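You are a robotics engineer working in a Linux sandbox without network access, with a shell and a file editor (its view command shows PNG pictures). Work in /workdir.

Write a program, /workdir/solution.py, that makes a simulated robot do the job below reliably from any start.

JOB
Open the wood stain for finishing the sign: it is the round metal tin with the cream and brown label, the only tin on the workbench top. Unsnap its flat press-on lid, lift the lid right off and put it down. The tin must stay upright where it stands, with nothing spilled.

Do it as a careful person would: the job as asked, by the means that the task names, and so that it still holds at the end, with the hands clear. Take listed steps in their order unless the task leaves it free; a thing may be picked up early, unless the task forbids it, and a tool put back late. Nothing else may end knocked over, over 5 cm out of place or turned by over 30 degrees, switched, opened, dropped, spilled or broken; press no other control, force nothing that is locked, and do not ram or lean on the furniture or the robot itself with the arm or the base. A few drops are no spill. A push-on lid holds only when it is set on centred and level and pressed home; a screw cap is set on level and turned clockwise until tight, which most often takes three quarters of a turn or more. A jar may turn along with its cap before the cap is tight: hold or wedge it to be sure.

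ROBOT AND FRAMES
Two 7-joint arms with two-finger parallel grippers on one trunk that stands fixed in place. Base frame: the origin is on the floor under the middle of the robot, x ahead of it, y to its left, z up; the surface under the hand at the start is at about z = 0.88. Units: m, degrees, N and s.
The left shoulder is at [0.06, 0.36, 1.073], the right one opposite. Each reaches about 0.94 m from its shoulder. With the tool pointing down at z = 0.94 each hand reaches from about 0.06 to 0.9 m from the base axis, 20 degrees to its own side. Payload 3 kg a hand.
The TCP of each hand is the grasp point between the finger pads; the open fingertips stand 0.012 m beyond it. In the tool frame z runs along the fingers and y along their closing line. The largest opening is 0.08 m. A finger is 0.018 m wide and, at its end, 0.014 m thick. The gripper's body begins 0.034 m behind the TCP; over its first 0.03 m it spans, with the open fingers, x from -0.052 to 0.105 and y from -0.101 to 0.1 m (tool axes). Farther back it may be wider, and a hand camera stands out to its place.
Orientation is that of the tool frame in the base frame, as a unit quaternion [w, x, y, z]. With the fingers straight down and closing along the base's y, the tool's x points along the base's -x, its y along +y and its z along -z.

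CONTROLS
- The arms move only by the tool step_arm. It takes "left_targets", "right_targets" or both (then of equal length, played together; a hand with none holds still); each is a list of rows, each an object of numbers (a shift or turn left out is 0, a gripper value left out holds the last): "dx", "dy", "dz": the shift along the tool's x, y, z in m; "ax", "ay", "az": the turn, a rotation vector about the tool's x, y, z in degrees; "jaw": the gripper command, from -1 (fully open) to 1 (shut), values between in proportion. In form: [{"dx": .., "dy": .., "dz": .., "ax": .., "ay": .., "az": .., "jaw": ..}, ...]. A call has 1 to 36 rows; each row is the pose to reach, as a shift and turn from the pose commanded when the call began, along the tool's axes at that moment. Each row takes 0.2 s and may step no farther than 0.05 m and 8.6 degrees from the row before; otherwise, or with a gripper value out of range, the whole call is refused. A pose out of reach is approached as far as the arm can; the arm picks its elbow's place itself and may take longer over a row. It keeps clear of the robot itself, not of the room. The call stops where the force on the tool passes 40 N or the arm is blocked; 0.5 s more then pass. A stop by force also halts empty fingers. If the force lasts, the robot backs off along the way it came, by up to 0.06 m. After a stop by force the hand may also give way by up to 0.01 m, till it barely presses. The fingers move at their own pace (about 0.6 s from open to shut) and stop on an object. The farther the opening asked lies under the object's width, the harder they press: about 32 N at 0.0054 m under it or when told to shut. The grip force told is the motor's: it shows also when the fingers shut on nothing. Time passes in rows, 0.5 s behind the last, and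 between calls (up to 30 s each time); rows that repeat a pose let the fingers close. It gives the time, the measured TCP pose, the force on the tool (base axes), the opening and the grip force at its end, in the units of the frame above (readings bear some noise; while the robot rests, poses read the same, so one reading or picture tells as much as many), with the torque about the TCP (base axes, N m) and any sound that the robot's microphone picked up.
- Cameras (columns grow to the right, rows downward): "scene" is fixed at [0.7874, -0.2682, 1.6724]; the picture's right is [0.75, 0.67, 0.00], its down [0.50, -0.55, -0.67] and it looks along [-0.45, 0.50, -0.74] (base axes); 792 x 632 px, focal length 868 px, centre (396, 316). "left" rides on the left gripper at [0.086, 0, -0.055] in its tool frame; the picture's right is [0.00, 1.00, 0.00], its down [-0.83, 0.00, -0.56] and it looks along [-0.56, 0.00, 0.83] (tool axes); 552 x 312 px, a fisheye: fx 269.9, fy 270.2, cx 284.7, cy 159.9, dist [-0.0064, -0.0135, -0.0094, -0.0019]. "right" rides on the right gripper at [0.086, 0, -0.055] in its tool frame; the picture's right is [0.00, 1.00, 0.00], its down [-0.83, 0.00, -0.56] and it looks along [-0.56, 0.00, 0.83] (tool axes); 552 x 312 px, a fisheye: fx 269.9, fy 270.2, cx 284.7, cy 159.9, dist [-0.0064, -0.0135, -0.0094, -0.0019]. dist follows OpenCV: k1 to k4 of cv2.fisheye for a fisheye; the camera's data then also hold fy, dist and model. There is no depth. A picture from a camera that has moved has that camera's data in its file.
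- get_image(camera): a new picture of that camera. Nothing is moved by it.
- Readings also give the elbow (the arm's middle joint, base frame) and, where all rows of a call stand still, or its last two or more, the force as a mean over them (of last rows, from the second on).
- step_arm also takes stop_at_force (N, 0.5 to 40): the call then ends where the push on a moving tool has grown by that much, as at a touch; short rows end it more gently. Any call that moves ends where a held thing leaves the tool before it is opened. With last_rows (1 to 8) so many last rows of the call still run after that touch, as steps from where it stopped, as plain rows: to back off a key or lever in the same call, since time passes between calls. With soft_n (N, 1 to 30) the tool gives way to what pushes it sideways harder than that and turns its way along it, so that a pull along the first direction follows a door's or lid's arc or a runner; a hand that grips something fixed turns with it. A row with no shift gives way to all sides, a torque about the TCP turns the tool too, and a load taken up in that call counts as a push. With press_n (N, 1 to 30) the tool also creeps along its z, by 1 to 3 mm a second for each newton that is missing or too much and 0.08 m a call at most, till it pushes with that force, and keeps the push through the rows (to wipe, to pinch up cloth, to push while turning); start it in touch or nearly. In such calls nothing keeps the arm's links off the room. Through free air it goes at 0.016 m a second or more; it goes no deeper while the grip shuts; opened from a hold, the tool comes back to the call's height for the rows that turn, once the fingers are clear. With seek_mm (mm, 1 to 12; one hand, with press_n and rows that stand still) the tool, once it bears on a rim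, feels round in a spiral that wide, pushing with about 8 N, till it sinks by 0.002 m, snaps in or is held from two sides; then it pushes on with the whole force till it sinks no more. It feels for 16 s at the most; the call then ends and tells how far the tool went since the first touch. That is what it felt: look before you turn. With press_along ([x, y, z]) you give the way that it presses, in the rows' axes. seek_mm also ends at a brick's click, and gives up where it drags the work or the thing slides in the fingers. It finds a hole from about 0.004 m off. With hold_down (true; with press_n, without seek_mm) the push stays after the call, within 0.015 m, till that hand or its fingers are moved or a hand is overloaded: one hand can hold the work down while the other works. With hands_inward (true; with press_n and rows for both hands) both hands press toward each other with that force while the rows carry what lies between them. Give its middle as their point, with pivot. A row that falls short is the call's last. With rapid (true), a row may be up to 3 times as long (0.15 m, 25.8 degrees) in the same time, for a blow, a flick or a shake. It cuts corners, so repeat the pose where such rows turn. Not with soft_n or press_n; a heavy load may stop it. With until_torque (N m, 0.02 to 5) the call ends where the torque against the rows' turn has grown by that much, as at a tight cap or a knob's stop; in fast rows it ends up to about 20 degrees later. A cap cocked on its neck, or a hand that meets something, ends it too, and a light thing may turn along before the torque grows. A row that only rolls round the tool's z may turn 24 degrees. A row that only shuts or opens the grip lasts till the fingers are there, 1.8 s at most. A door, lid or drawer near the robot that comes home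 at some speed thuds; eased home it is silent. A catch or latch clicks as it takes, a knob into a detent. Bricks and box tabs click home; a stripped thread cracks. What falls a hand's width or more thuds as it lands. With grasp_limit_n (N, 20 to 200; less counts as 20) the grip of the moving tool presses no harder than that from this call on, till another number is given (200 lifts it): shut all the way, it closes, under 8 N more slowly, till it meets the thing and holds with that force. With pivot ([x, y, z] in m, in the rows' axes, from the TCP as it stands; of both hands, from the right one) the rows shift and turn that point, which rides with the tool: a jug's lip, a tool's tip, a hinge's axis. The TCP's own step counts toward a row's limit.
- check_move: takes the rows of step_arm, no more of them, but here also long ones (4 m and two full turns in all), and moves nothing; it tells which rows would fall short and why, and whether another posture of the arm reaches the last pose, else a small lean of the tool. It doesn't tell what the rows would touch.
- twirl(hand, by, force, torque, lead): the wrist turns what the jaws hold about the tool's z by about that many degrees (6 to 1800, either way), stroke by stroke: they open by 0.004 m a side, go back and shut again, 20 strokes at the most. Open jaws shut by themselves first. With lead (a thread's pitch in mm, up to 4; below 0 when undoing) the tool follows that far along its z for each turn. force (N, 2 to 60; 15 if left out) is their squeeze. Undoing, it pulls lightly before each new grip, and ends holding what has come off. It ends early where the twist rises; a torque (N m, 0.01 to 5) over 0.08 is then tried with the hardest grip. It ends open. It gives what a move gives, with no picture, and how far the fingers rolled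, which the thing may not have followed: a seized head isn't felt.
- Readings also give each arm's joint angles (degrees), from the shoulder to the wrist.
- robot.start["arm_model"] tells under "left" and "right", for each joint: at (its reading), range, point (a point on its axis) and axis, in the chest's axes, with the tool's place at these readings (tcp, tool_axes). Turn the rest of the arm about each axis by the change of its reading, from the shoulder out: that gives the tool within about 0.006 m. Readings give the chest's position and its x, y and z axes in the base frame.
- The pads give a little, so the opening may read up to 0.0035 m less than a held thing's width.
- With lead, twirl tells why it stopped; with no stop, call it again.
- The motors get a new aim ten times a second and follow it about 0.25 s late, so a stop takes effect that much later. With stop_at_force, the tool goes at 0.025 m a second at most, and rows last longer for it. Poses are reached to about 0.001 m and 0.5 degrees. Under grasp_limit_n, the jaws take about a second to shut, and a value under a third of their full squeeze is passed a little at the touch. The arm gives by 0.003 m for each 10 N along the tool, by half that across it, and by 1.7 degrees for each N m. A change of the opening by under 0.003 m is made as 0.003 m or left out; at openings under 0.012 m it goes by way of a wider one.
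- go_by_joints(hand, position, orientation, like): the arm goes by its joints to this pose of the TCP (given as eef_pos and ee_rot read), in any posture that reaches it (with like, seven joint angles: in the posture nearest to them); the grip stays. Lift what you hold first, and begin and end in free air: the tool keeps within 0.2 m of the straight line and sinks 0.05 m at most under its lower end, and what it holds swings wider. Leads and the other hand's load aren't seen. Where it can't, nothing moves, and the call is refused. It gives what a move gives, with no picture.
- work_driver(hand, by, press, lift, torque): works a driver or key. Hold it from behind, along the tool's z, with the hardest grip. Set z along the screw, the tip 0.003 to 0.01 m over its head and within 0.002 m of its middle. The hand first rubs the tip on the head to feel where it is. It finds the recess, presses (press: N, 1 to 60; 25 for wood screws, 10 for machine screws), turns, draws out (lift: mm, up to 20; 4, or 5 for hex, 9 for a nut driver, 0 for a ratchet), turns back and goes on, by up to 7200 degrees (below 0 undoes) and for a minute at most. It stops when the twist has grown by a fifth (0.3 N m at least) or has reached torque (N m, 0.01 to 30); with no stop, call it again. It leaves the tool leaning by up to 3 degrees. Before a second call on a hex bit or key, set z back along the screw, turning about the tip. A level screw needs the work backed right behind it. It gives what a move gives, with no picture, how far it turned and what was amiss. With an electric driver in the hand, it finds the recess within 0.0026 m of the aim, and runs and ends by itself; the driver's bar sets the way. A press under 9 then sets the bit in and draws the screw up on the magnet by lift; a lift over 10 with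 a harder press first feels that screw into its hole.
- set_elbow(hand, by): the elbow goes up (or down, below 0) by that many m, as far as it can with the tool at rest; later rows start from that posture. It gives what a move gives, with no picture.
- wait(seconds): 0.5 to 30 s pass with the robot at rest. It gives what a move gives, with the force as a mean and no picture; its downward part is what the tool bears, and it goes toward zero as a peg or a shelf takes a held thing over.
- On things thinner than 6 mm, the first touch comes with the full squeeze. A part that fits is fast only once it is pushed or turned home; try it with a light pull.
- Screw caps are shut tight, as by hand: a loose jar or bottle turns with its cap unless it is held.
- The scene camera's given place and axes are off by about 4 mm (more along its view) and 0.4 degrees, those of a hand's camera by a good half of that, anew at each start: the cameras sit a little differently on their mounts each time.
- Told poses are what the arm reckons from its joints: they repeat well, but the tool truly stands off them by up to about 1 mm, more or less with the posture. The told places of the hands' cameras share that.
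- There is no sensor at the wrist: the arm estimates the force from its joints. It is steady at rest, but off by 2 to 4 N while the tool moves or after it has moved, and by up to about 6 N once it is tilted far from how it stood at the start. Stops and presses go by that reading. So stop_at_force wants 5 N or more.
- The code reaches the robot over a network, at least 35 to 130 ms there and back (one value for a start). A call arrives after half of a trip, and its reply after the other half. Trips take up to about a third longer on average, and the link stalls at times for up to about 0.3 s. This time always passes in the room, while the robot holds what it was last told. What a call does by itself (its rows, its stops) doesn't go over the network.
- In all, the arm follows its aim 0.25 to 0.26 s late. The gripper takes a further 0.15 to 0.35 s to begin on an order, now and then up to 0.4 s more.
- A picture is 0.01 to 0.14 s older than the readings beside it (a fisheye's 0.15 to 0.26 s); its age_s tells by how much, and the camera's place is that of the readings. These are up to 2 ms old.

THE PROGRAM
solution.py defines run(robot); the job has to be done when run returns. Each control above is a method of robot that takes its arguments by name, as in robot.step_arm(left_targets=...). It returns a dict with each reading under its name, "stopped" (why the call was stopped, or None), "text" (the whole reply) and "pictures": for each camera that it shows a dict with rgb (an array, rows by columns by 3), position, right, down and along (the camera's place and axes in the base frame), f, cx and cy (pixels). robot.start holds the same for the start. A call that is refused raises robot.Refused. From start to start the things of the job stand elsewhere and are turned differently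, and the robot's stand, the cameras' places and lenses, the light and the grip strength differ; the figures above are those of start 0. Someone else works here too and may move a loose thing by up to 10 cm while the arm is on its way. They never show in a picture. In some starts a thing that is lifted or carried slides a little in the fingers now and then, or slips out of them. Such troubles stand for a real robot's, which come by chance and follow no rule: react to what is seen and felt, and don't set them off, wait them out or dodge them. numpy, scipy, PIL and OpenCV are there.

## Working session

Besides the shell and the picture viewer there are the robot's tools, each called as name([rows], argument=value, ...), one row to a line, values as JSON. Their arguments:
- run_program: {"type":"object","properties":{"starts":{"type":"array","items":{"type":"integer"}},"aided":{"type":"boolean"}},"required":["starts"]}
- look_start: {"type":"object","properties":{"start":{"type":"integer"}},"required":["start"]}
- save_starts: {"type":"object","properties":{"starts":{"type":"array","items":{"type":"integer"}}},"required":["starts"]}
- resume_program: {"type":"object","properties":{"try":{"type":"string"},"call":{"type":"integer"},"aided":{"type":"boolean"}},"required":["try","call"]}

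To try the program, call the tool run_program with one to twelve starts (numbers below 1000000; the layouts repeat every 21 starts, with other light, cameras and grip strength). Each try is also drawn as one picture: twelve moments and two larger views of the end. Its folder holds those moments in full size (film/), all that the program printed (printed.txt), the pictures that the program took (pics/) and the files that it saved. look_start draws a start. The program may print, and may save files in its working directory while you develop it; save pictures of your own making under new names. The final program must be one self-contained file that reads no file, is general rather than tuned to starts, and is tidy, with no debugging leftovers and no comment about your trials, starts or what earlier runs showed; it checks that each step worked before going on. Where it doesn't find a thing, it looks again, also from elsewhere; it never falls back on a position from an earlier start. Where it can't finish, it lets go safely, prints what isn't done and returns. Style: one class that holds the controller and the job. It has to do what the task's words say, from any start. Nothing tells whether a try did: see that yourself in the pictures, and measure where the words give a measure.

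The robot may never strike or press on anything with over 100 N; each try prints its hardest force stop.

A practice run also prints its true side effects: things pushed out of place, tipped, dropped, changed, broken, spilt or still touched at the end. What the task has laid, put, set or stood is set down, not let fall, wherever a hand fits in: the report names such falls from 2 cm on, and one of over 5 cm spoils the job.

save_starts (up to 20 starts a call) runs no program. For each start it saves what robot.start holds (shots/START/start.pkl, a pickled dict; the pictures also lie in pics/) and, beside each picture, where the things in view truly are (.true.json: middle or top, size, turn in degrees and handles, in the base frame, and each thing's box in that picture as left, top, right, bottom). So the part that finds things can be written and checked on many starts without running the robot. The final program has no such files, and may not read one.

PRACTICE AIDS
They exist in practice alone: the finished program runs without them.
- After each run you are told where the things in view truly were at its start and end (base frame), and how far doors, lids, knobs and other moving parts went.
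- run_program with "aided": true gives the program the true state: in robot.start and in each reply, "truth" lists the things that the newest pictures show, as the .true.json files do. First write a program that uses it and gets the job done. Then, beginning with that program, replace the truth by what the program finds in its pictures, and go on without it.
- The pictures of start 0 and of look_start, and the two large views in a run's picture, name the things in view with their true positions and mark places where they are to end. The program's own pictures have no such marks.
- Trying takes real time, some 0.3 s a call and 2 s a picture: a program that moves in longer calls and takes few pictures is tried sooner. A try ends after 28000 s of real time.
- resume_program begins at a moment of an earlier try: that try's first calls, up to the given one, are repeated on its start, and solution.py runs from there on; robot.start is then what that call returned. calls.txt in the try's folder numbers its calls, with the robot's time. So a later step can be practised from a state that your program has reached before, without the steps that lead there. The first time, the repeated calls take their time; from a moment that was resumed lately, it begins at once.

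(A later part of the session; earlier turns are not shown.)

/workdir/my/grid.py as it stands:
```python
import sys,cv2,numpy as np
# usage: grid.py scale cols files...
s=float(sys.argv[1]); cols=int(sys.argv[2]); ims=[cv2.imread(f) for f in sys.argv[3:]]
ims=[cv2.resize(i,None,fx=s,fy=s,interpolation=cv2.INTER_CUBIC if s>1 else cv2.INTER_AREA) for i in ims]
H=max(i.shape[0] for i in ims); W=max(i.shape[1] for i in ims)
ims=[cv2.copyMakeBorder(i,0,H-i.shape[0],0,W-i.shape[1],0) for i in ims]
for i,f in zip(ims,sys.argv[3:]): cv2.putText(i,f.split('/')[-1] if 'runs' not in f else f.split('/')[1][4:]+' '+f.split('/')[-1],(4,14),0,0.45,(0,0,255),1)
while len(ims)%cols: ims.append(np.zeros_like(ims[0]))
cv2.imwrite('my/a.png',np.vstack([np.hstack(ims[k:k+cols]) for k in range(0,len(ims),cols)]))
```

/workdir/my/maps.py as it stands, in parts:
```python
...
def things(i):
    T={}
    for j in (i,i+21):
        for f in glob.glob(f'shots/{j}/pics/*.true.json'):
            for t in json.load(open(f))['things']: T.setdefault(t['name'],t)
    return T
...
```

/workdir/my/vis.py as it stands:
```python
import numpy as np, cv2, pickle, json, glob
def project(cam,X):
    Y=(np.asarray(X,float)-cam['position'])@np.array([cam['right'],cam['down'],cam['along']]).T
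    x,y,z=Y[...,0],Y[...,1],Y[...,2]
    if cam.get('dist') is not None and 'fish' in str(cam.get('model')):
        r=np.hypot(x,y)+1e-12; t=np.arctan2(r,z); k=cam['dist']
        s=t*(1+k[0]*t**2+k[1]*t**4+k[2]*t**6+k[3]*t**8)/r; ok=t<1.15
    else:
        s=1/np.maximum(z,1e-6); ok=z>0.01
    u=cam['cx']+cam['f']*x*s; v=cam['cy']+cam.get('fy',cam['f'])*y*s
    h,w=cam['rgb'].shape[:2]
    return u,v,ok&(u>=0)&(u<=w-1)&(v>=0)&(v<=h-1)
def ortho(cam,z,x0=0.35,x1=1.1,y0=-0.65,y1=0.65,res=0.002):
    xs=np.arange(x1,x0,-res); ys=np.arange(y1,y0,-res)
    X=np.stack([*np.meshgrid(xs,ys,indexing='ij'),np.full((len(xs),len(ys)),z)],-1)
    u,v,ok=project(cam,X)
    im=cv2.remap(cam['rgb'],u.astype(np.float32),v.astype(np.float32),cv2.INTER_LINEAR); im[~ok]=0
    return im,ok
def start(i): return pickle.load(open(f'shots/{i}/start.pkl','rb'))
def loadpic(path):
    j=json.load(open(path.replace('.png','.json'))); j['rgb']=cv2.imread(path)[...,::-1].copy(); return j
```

View /workdir/my/a.png

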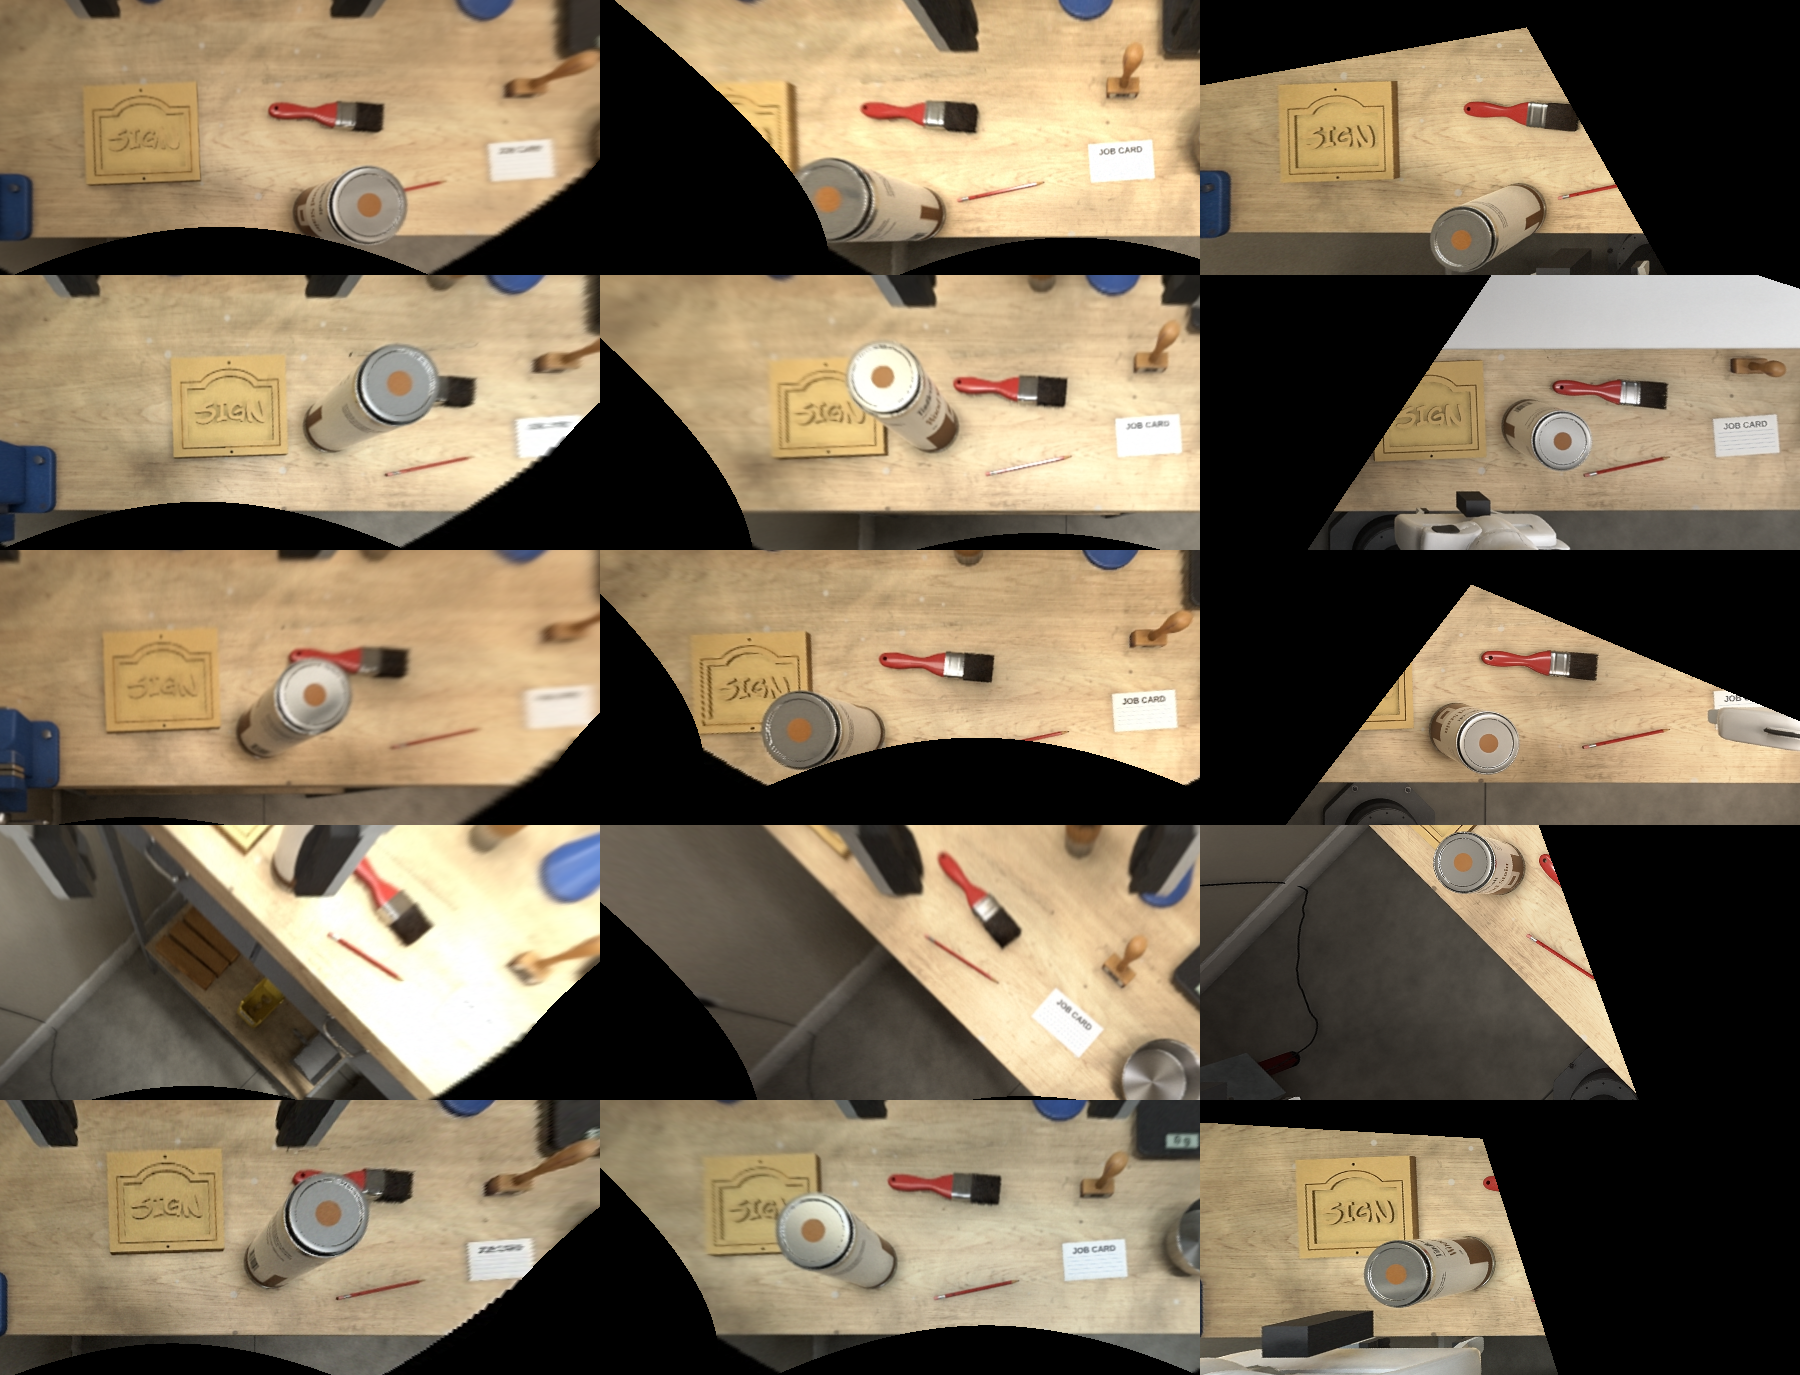

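```bash
cd /workdir; cat > my/det.py <<'EOF'
import sys; sys.path.insert(0,'my')
from vis import *
from maps import things
LID_Z=1.001; DOT=0.015; LID_R=0.052
def plan(cam,z,x0,y0,nx,ny,res):
    xs,ys=np.meshgrid(x0+res*np.arange(nx),y0+res*np.arange(ny),indexing='ij')
    u,v,ok=project(cam,np.stack([xs,ys,np.full_like(xs,z)],-1))
    im=cv2.remap(cam['rgb'],u.astype(np.float32),v.astype(np.float32),cv2.INTER_LINEAR).astype(np.float32)
    return im,ok
def warmth(im): return (im[...,0]-im[...,2])/(im[...,0]+im[...,2]+30)
def scoremap(cam,z,x0,y0,nx,ny,res=0.002):
    im,ok=plan(cam,z,x0,y0,nx,ny,res)
    w=cv2.GaussianBlur(warmth(im),(0,0),1.5)
    def ring(img,r,n):
        return np.array([np.roll(img,(round(r/res*np.cos(a)),round(r/res*np.sin(a))),(0,1)) for a in np.arange(n)*2*np.pi/n])
    inner=np.sort(np.concatenate([ring(np.where(ok,w,0),0.008,8)]),0)[0]
    out=np.concatenate([ring(np.where(ok,w,1),0.023,12),ring(np.where(ok,w,1),0.033,12)])
    out=np.sort(out,0)
    return inner-out[-4]-0.5*np.abs(out[12])
if __name__=='__main__':
    for i in range(40):
        s=start(i); t=np.array(things(i%21)['lid']['centre'][:2]); line=f'{i:2d} '
        for c in ('scene','left','right'):
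            x0,y0=0.3,-0.7
            S=scoremap(s['pictures'][c],LID_Z,x0,y0,400,700)
            xs,ys=np.meshgrid(x0+0.002*np.arange(400),y0+0.002*np.arange(700),indexing='ij')
            near=np.hypot(xs-t[0],ys-t[1])<0.025
            k=np.argmax(np.where(near,S,-9)); j=np.argmax(np.where(~near,S,-9))
            line+=f'| {c[0]} {S.flat[k]:5.2f} ({(xs.flat[k]-t[0])*1000:3.0f},{(ys.flat[k]-t[1])*1000:3.0f}) false {S.flat[j]:5.2f} '
        print(line)
EOF
python3 my/det.py
```

```text
 0 | s  0.30 ( -3,  0) false  0.02 | l  0.27 ( -1, -4) false  0.04 | r  0.28 ( -1,  4) false  0.15 
 1 | s  0.28 (  5, -4) false  0.17 | l  0.25 ( -1, -2) false  0.04 | r  0.16 ( -1, -6) false  0.12 
 2 | s  0.28 ( -3,  8) false  0.11 | l  0.26 (  1,  0) false  0.09 | r  0.27 ( -3, -8) false  0.09 
 3 | s  0.28 ( -2,  3) false  0.00 | l  0.30 (  0,  1) false -0.01 | r  0.23 ( -4, -7) false  0.15 
 4 | s  0.30 ( -1,  3) false  0.02 | l  0.26 ( -3,  3) false  0.04 | r  0.27 ( -1, -3) false  0.11 
 5 | s  0.33 ( -6,  3) false  0.03 | l  0.29 ( -4,  1) false  0.11 | r  0.20 ( -2, -1) false  0.15 
 6 | s  0.32 (  8,  1) false  0.02 | l  0.21 (  0, -1) false  0.08 | r  0.21 ( -2, -3) false  0.11 
 7 | s  0.27 (  2,  5) false  0.01 | l  0.27 ( -2,  7) false -0.02 | r  0.21 ( -2, -3) false  0.13 
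 8 | s  0.30 (  4,  1) false  0.00 | l  0.23 (  0,  3) false  0.10 | r  0.25 (  2, -1) false  0.08 
 9 | s  0.23 (  2,  4) false  0.02 | l  0.25 (  0, -8) false  0.05 | r  0.27 ( -2, -2) false  0.04 
10 | s  0.34 (  1, -1) false  0.01 | l  0.20 ( -1, -3) false  0.12 | r  0.19 ( -7, -7) false  0.07 
11 | s  0.29 ( -9, -6) false -0.00 | l  0.28 ( -1,  0) false  0.06 | r  0.28 (  1,  0) false  0.11 
12 | s  0.28 ( -1,  6) false -0.01 | l  0.27 ( -3,  8) false  0.09 | r  0.23 ( -3, -8) false  0.11 
13 | s  0.30 (  5, -3) false  0.02 | l  0.28 (  1,  3) false  0.10 | r  0.26 ( -1, -1) false  0.08 
14 | s  0.31 ( -1,  8) false  0.02 | l  0.26 (  1, -4) false  0.10 | r  0.28 ( -3,  4) false  0.10 
15 | s  0.32 (  0, -9) false  0.01 | l  0.24 (  0,  1) false  0.11 | r  0.29 ( -2, -7) false  0.07 
16 | s  0.26 (  5, -2) false  0.07 | l  0.26 (  1, -2) false  0.04 | r  0.25 ( -1, -6) false  0.13 
17 | s  0.28 (  0, -7) false  0.33 | l  0.13 ( -2, -3) false  0.03 | r -0.08 (-16, 19) false  0.07 
18 | s  0.31 ( -3, -5) false  0.03 | l  0.29 (  1, -1) false  0.10 | r  0.21 ( -1, -5) false  0.11 
19 | s  0.27 (  1,  8) false  0.10 | l  0.29 ( -5,  2) false -0.01 | r  0.25 ( -1, -4) false  0.09 
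20 | s  0.33 ( -4,  2) false  0.02 | l  0.28 ( -2,  0) false -0.00 | r  0.24 ( -4,  0) false  0.11 
21 | s  0.30 ( -5,  8) false  0.12 | l  0.29 ( -3,  4) false  0.09 | r  0.28 ( -1, -6) false  0.11 
22 | s  0.26 (  3, -4) false  0.03 | l  0.24 (  1,  0) false  0.06 | r  0.23 (  1, -8) false  0.09 
23 | s  0.27 ( -1, -2) false  0.02 | l  0.26 ( -3,  2) false  0.05 | r  0.28 ( -1, -6) false  0.07 
24 | s  0.30 (  2,-19) false  0.19 | l  0.26 ( -2, -1) false  0.20 | r  0.19 (  0, -3) false  0.10 
25 | s  0.34 (  5, -1) false  0.05 | l  0.29 (  1,  3) false  0.09 | r  0.25 ( -1, -5) false  0.13 
26 | s  0.31 ( -2,  1) false  0.02 | l  0.29 (  0, -3) false  0.04 | r  0.22 ( -2, -7) false  0.15 
27 | s  0.33 ( -4,  3) false  0.03 | l  0.26 (  0, -3) false  0.21 | r  0.27 ( -2, -3) false  0.14 
28 | s  0.28 (  0,  3) false -0.00 | l  0.26 ( -6,  3) false  0.08 | r  0.21 (  0,  3) false  0.13 
29 | s  0.27 (  2, -1) false -0.01 | l  0.27 (  4, -9) false  0.06 | r  0.26 ( -6,  3) false  0.06 
30 | s  0.28 ( -6, -4) false  0.01 | l  0.25 (  2, -6) false  0.05 | r  0.25 ( -4, -4) false  0.13 
31 | s  0.31 (  9,  1) false  0.14 | l  0.22 ( -1,  5) false  0.10 | r  0.24 ( -7, -5) false  0.17 
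32 | s  0.28 (  3, -2) false  0.03 | l  0.26 ( -1,  2) false  0.05 | r  0.24 ( -3,  0) false  0.08 
33 | s  0.31 ( -1,  2) false  0.22 | l  0.30 ( -3,  0) false  0.21 | r  0.27 ( -1, -2) false  0.11 
34 | s  0.26 (  1,  3) false  0.01 | l  0.26 (  1,  1) false  0.03 | r  0.27 ( -3, -1) false  0.08 
35 | s  0.34 ( -3,  2) false  0.00 | l  0.26 ( -3,  4) false  0.04 | r  0.27 ( -1, -2) false  0.11 
36 | s  0.32 (  2,  5) false  0.18 | l  0.26 (  0,  7) false  0.12 | r  0.27 (  0, -3) false  0.08 
37 | s  0.34 (  5, -6) false  0.01 | l  0.26 ( -3,  2) false  0.05 | r  0.20 ( -1, -4) false  0.16 
38 | s  0.28 (  2, -7) false  0.01 | l -0.03 ( 22,-11) false  0.04 | r  0.17 ( -2, -1) false  0.08 
39 | s  0.28 ( -3,-17) false  0.16 | l  0.31 (  1,  1) false  0.10 | r  0.29 ( -1, -9) false  0.14 
```

```bash
cd /workdir; cat > my/det2.py <<'EOF'
import sys; sys.path.insert(0,'my')
from det import *
def sample(cam,X):
    u,v,ok=project(cam,X)
    return cv2.remap(cam['rgb'].astype(np.float32),u.astype(np.float32),v.astype(np.float32),cv2.INTER_LINEAR),ok
def fit_dot(cam,c):
    c=np.array(c,float); a=np.arange(36)*np.pi/18; d=np.stack([np.cos(a),np.sin(a),0*a],-1)
    r=np.linspace(0.004,0.028,49)
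    for it in range(4):
        rgb,ok=sample(cam,c+d[:,None]*r[:,None])
        w=warmth(rgb); inner=np.median(w[:,:8]); outer=np.median(w[:,-10:],1)
        good=ok.all(1)&(inner-outer>0.08)
        if good.sum()<20: return None
        f=np.clip((w-outer[:,None])/np.maximum(inner-outer[:,None],1e-3),0,1)
        # linear colour mixing for the edge
        ci=np.median(rgb[:,:8].reshape(-1,3),0); co=np.median(rgb[:,-10:],1); e=ci-co
        f=np.einsum('ijk,ik->ij',rgb-co[:,None],e)/(np.sum(e*e,1)[:,None]+1e-6)
        edge=r[0]+(r[1]-r[0])*(np.clip((f-0.5)*3+0.5,0,1).sum(1)-0.5)
        A=np.column_stack([d[:,:2],np.ones(36)]); use=good
        for k in range(3):
            s=np.linalg.lstsq(A[use],edge[use],rcond=None)[0]; res=np.abs(A@s-edge)
            use=good&(res<=max(0.0006,np.percentile(res[good],75)))
        c[:2]+=s[:2]
    return c,s[2],np.mean(good&(res<0.001))
def find(cam,z=LID_Z,x0=0.3,y0=-0.7,nx=400,ny=700):
    S=scoremap(cam,z,x0,y0,nx,ny); out=[]
    for k in range(4):
        i,j=np.unravel_index(np.argmax(S),S.shape); sc=S[i,j]
        if sc<0.08: break
        S[max(i-12,0):i+13,max(j-12,0):j+13]=-1
        f=fit_dot(cam,[x0+0.002*i,y0+0.002*j,z])
        if f: out.append((sc,)+f)
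    return out
if __name__=='__main__':
    E={c:[] for c in ('scene','left','right')}
    for i in range(40):
        s=start(i); t=np.array(things(i%21)['lid']['centre'][:2]); line=f'{i:2d} '
        for c in ('scene','left','right'):
            line+='| '
            for sc,p,r,q in find(s['pictures'][c]):
                e=(p[:2]-t)*1000
                if np.hypot(*e)<25:
                    line+=f'({e[0]:4.1f},{e[1]:4.1f}) r{r*1000:.1f} q{q:.2f} '; E[c].append(e)
                elif q>0.4: line+=f'FALSE r{r*1000:.1f} q{q:.2f} '
        print(line)
    for c in E: print(c,len(E[c]),np.mean(E[c],0),np.std(E[c],0))
EOF
python3 my/det2.py
```

```text
 0 | (-3.8,-0.4) r16.0 q1.00 | (-0.7,-2.9) r15.8 q1.00 | (-1.0, 2.8) r16.0 q1.00 
 1 | ( 4.8,-2.9) r16.2 q1.00 | (-1.2,-0.5) r15.7 q1.00 | (-4.0,-3.8) r15.7 q0.78 
 2 | (-2.2, 8.5) r16.1 q1.00 | ( 0.9,-0.7) r16.0 q1.00 FALSE r17.3 q0.44 | (-2.6,-9.1) r15.7 q1.00 FALSE r12.9 q0.42 
 3 | (-0.3, 2.4) r15.9 q1.00 | (-1.2,-0.3) r16.0 q1.00 | (-3.9,-8.1) r15.4 q1.00 
 4 | (-1.8, 2.5) r15.9 q1.00 | (-3.2, 3.1) r15.9 q1.00 | (-0.8,-4.8) r15.9 q1.00 FALSE r12.6 q0.50 
 5 | (-4.3, 2.3) r16.3 q1.00 | (-4.9, 0.1) r15.8 q1.00 | (-1.5,-1.5) r15.8 q1.00 FALSE r14.4 q0.44 
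 6 | ( 7.8, 0.2) r16.2 q1.00 | ( 0.4,-1.5) r15.7 q1.00 | (-1.7,-5.1) r15.7 q1.00 
 7 | ( 2.0, 3.2) r16.4 q1.00 | (-2.5, 6.1) r15.4 q1.00 | (-2.3,-2.6) r15.7 q1.00 
 8 | ( 3.9, 0.4) r15.9 q1.00 | ( 1.0, 3.1) r15.7 q1.00 | ( 1.0,-2.8) r15.7 q1.00 
 9 | ( 4.2, 5.5) r16.2 q1.00 | ( 1.8,-7.9) r15.7 q1.00 | (-1.1,-1.4) r15.9 q1.00 
10 | ( 0.2,-0.8) r16.4 q1.00 | (-1.1,-1.1) r15.8 q1.00 FALSE r15.4 q0.42 | (-5.4,-7.6) r15.4 q1.00 
11 | (-8.1,-4.7) r16.0 q1.00 | ( 0.6, 1.6) r15.7 q1.00 | ( 0.5, 0.0) r16.1 q1.00 
12 | ( 0.6, 7.8) r15.9 q1.00 | (-2.1, 9.0) r15.3 q1.00 | (-2.3,-8.4) r15.2 q1.00 
13 | ( 4.8,-4.3) r15.9 q1.00 | ( 0.1, 2.4) r15.3 q1.00 | (-1.3,-1.7) r15.5 q1.00 
14 | (-1.5, 7.7) r16.0 q1.00 | ( 0.6,-4.1) r15.9 q1.00 FALSE r13.6 q0.42 | (-1.2, 3.2) r16.0 q1.00 FALSE r13.6 q0.47 
15 | ( 0.8,-9.1) r15.8 q1.00 | (-0.6, 1.0) r15.8 q1.00 FALSE r12.9 q0.44 | (-1.4,-7.1) r15.7 q1.00 
16 | ( 3.5,-1.7) r15.9 q1.00 | ( 1.6,-1.7) r15.8 q1.00 | (-1.7,-6.2) r15.7 q1.00 
17 | (-1.1,-7.8) r16.0 q1.00 | (-1.0,-2.8) r15.8 q1.00 | 
18 | (-2.2,-3.5) r15.9 q1.00 | (-0.1,-1.4) r16.1 q1.00 | (-1.4,-4.3) r15.5 q1.00 
19 | ( 0.3, 7.0) r16.1 q1.00 | (-4.0, 2.6) r15.7 q1.00 | (-0.9,-4.7) r15.7 q1.00 FALSE r15.3 q0.50 
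20 | (-4.6, 0.7) r16.0 q1.00 | (-2.5,-0.2) r15.7 q1.00 | (-3.6,-2.3) r16.0 q1.00 
21 | (-4.8, 6.4) r15.6 q1.00 FALSE r20.1 q0.44 | (-3.0, 3.5) r15.6 q1.00 FALSE r16.7 q0.47 FALSE r20.5 q0.42 | (-0.9,-6.4) r15.7 q1.00 
22 | ( 2.7,-2.7) r16.0 q1.00 | ( 0.7, 1.6) r15.8 q1.00 | ( 0.5,-7.6) r15.6 q1.00 
23 | ( 1.3,-2.0) r16.0 q1.00 | (-2.0, 2.4) r15.7 q1.00 | (-1.1,-5.6) r15.7 q1.00 
24 | ( 1.7,-19.6) r15.7 q1.00 | (-3.4,-1.5) r15.8 q1.00 FALSE r16.6 q0.44 | (-0.4,-2.8) r15.5 q1.00 
25 | ( 4.9,-1.8) r16.1 q1.00 | ( 1.3, 3.4) r15.8 q1.00 | (-1.2,-6.0) r15.1 q1.00 
26 | (-1.6,-0.2) r16.3 q1.00 | ( 0.5,-2.5) r16.1 q1.00 | (-1.6,-7.3) r15.5 q1.00 
27 | (-4.5, 1.8) r16.3 q1.00 | ( 0.4,-4.2) r15.8 q1.00 FALSE r17.3 q0.44 | (-2.9,-3.8) r15.9 q1.00 
28 | ( 0.4, 2.3) r16.0 q1.00 | (-5.8, 3.1) r15.6 q1.00 | ( 0.9, 1.4) r16.2 q1.00 
29 | ( 3.1,-1.4) r16.1 q1.00 | ( 5.4,-8.9) r16.2 q1.00 | (-4.4, 3.1) r16.2 q1.00 
30 | (-5.1,-3.1) r16.0 q1.00 | ( 1.5,-6.8) r16.1 q1.00 | (-2.9,-3.8) r15.7 q1.00 
31 | ( 7.7, 0.7) r16.2 q1.00 | (-2.8, 5.2) r15.3 q1.00 FALSE r15.2 q0.53 | (-6.9,-4.4) r15.5 q1.00 
32 | ( 3.6,-1.2) r15.9 q1.00 | (-1.7, 1.8) r15.9 q1.00 | (-1.5, 0.2) r15.8 q1.00 
33 | (-1.5, 1.9) r16.0 q1.00 | (-3.3, 1.2) r15.8 q1.00 | (-0.5,-0.5) r16.0 q1.00 
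34 | ( 1.4, 2.7) r16.1 q1.00 | ( 0.9, 0.2) r15.9 q1.00 | (-2.7,-2.0) r14.7 q1.00 
35 | (-2.9, 2.8) r16.2 q1.00 | (-3.9, 3.1) r15.6 q1.00 | (-0.8,-2.0) r15.7 q1.00 
36 | ( 3.7, 4.4) r16.1 q1.00 | (-1.0, 6.8) r15.5 q1.00 FALSE r12.1 q0.42 | (-0.2,-4.4) r15.8 q1.00 
37 | ( 5.2,-5.4) r15.9 q1.00 | (-5.0, 1.4) r15.4 q1.00 | (-1.8,-3.4) r15.7 q1.00 
38 | ( 0.4,-7.3) r16.0 q1.00 | | (-3.5, 2.1) r17.5 q0.36 
39 | (-3.1,-15.8) r15.6 q1.00 | ( 1.2, 1.0) r15.7 q1.00 FALSE r16.1 q0.47 | (-0.6,-8.6) r15.7 q1.00 
scene 40 [ 0.38685962 -0.61314831] [3.68115991 5.75307117]
left 39 [-0.97575541  0.38337828] [2.26796278 3.7160516 ]
right 39 [-1.77340975 -3.51649339] [1.63998668 3.34424534]
```

```bash
cd /workdir; python3 my/grid.py 1 3 runs/020_start3/pics/{003,015,019,023,026,039}_left.png
```

```text
(no output)
```

View /workdir/my/a.png

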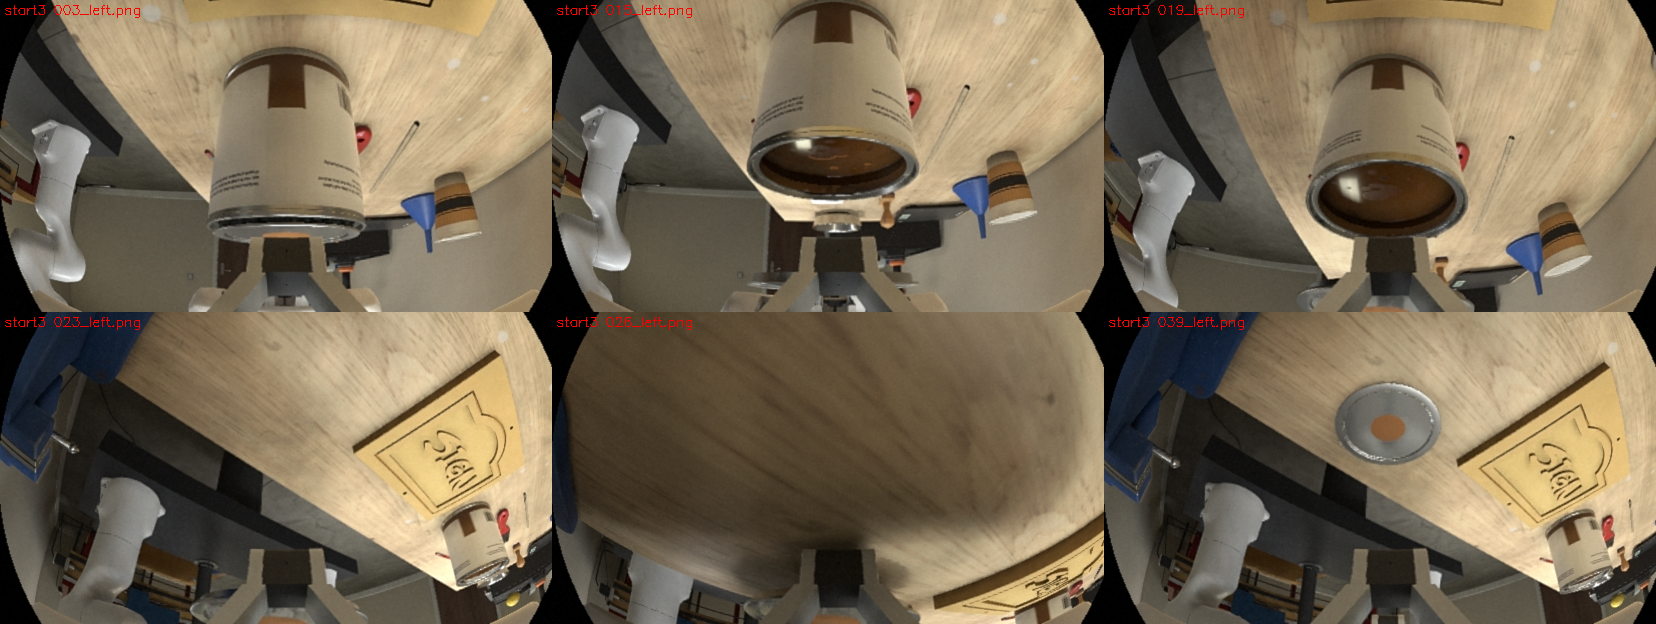

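```bash
cd /workdir; cat > my/spot.py <<'EOF'
import sys; sys.path.insert(0,'my')
from det import *
X0,Y0,NX,NY,RES=0.35,-0.7,240,560,0.0025
XS,YS=np.meshgrid(X0+RES*np.arange(NX),Y0+RES*np.arange(NY),indexing='ij')
def clutter(cam,tin,bench=0.88):
    im,ok=plan(cam,bench+0.003,X0,Y0,NX,NY,RES)
    L=np.log(cv2.GaussianBlur(im,(0,0),0.8)+8)
    f=np.stack([L[...,0]-L[...,1],L[...,2]-L[...,1],L.mean(-1)],-1)
    # the tin hides what lies behind it
    hidden=np.zeros_like(ok); p=np.array(cam['position'])
    for h in np.linspace(0,0.125,14):
        k=(p[2]-bench)/(p[2]-bench-h); c=p[:2]+(tin[:2]-p[:2])*k
        hidden|=np.hypot(XS-c[0],YS-c[1])<0.059*k
    steep=(p[2]-bench)/np.hypot(XS-p[0],YS-p[1])>0.55
    seen=cv2.erode((ok&~hidden&steep).astype(np.uint8),np.ones((5,5)))>0
    wood=seen&(f[...,0]-f[...,1]>0.2)&(f[...,2]>np.percentile(f[seen,2],90)-0.6)
    ref=np.median(f[wood],0)
    seen&=im.min(-1)<245
    col=np.hypot(f[...,0]-ref[0],f[...,1]-ref[1])/0.2
    dark=(ref[2]-f[...,2])/0.7
    edge=np.sqrt(sum(np.sum(g**2,-1) for g in np.gradient(L,axis=(0,1))))/0.13
    return np.maximum(np.maximum(col,dark),edge),seen,im
if __name__=='__main__':
    rows=[]
    for i in map(int,sys.argv[1:]):
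        s=start(i); t=np.array(things(i%21)['lid']['centre']); r=[]
        for c in ('left','right','scene'):
            C,seen,im=clutter(s['pictures'][c],t)
            v=np.clip(C*128,0,255).astype(np.uint8); v=np.stack([v,v,v],-1); v[C>1]=(0,0,255); v[~seen]=(80,40,0)
            r.append(v[::-1,::-1])
        rows.append(np.hstack(r))
    cv2.imwrite('my/a.png',np.vstack(rows))
EOF
python3 my/spot.py 1 3 9 17 26 38
```

```text
(no output)
```

View /workdir/my/a.png

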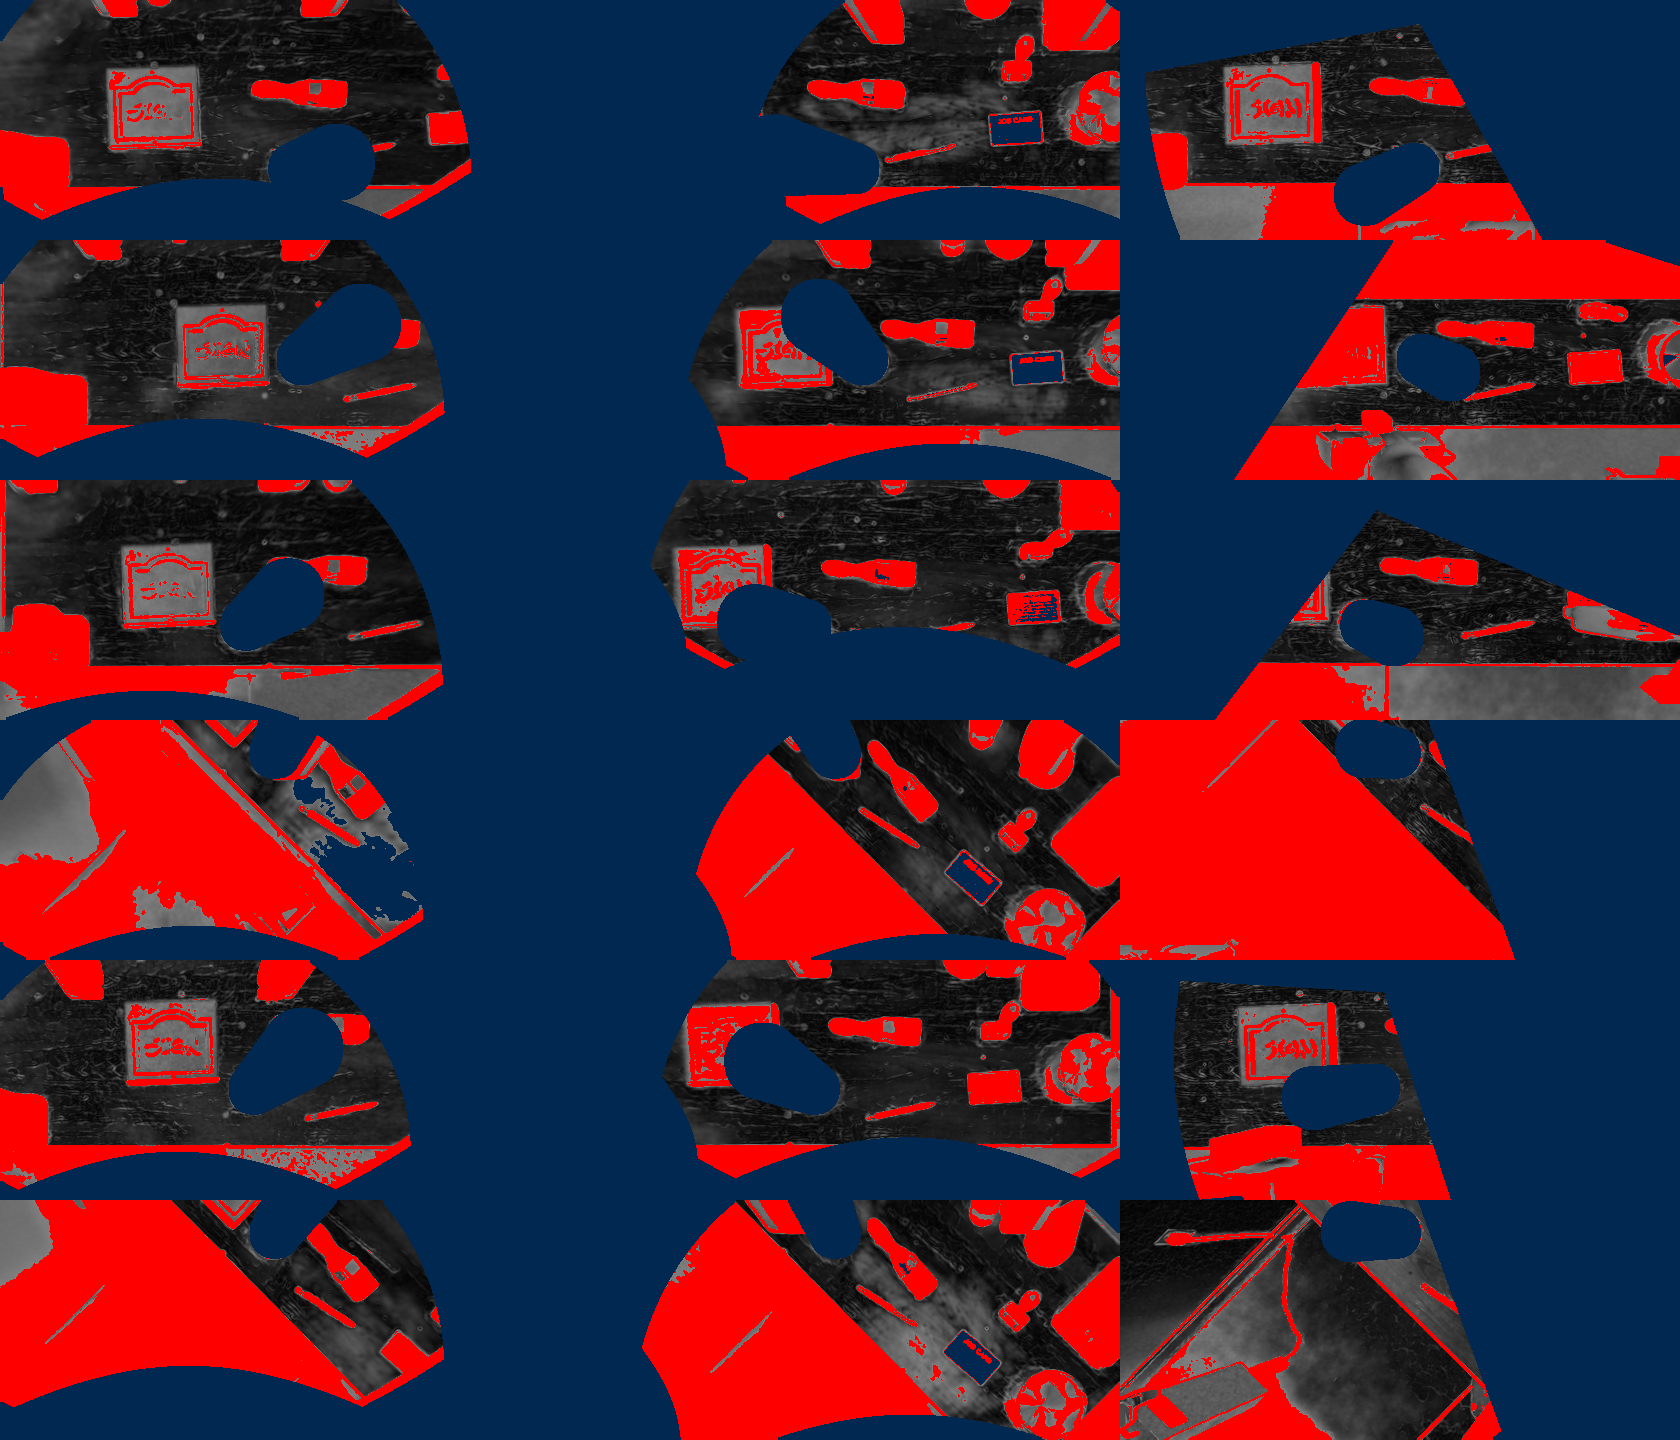

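```bash
cd /workdir; cat > my/spot2.py <<'EOF'
import sys; sys.path.insert(0,'my')
from det import *
import time
X0,Y0,NX,NY,RES=0.3,-0.75,280,600,0.0025
XS,YS=np.meshgrid(X0+RES*np.arange(NX),Y0+RES*np.arange(NY),indexing='ij')
def disc(r):
    n=2*round(r/RES)+1; return cv2.getStructuringElement(cv2.MORPH_ELLIPSE,(n,n))
def view(cam,tin,bench=0.88):
    im,ok=plan(cam,bench+0.003,X0,Y0,NX,NY,RES)
    L=np.log(cv2.GaussianBlur(im,(0,0),0.8)+8); p=np.array(cam['position']); H=p[2]-bench
    seen=ok&(np.hypot(XS-p[0],YS-p[1])<2.2*H)
    for h in np.linspace(0,0.125,14):
        k=H/(H-h); c=p[:2]+(tin[:2]-p[:2])*k
        seen&=np.hypot(XS-c[0],YS-c[1])>0.059*k
    seen=cv2.erode(seen.astype(np.uint8),disc(0.005))>0
    lum=L.mean(-1)
    wood=seen&(L[...,0]-L[...,2]>0.15)&(lum>np.percentile(lum[seen],95)-0.45)
    L=L-np.median(L[wood],0)
    col=np.hypot(L[...,0]-L[...,1],L[...,2]-L[...,1])/0.22
    edge=np.sqrt(sum(np.sum(g**2,-1) for g in np.gradient(L,axis=(0,1))))/0.15
    return L,np.maximum(np.maximum(col,-L.mean(-1)/0.7),edge),seen
def survey(cams,tin):
    V=[view(c,tin) for c in cams]
    n=sum(v[2].astype(int) for v in V)
    C=sum(np.minimum(v[1],3)*v[2] for v in V)/np.maximum(n,1)
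    free=(n>0)&(C<1)
    free=cv2.morphologyEx((~free).astype(np.uint8),cv2.MORPH_CLOSE,disc(0.005))==0
    _,lab=cv2.connectedComponents(free.astype(np.uint8),connectivity=4)
    near=free&(np.hypot(XS-tin[0],YS-tin[1])<0.2)
    score=np.bincount(lab[near],np.exp(2*np.max([v[0].mean(-1)*1.0-9*~v[2] for v in V],0))[near])
    free=lab==np.argmax(score)
    hull=cv2.fillConvexPoly(np.zeros(free.shape,np.uint8),cv2.convexHull(cv2.findNonZero(free.astype(np.uint8))),1)>0
    both=V[0][2]&V[1][2]
    diff=np.abs(V[0][0]-V[1][0]).max(-1)
    strong=np.max([np.abs(v[0]).max(-1)*v[2] for v in V],0)
    tall=np.where(both,diff>0.55,strong>0.7)|(n==0)&False
    tall=cv2.morphologyEx((tall&hull).astype(np.uint8),cv2.MORPH_OPEN,disc(0.0075))>0
    return free,tall,hull,n
if __name__=='__main__':
    tiles=[]
    for i in map(int,sys.argv[1:]):
        s=start(i); t=np.array(things(i%21)['lid']['centre'])
        free,tall,hull,n=survey([s['pictures'][c] for c in ('left','right')],t)
        v=np.zeros((NX,NY,3),np.uint8); v[hull]=(0,140,255); v[n==0]=(80,40,0); v[free]=(200,200,200); v[tall]=(0,0,255)
        v=v[::-1,::-1].copy(); cv2.putText(v,str(i),(5,20),0,0.6,(255,255,0),2); tiles.append(v)
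    cv2.imwrite('my/a.png',np.vstack([np.hstack(tiles[k:k+3]) for k in range(0,len(tiles),3)]))
EOF
python3 my/spot2.py 0 1 3 4 7 9 11 16 17 19 26 38
```

```text
(no output)
```

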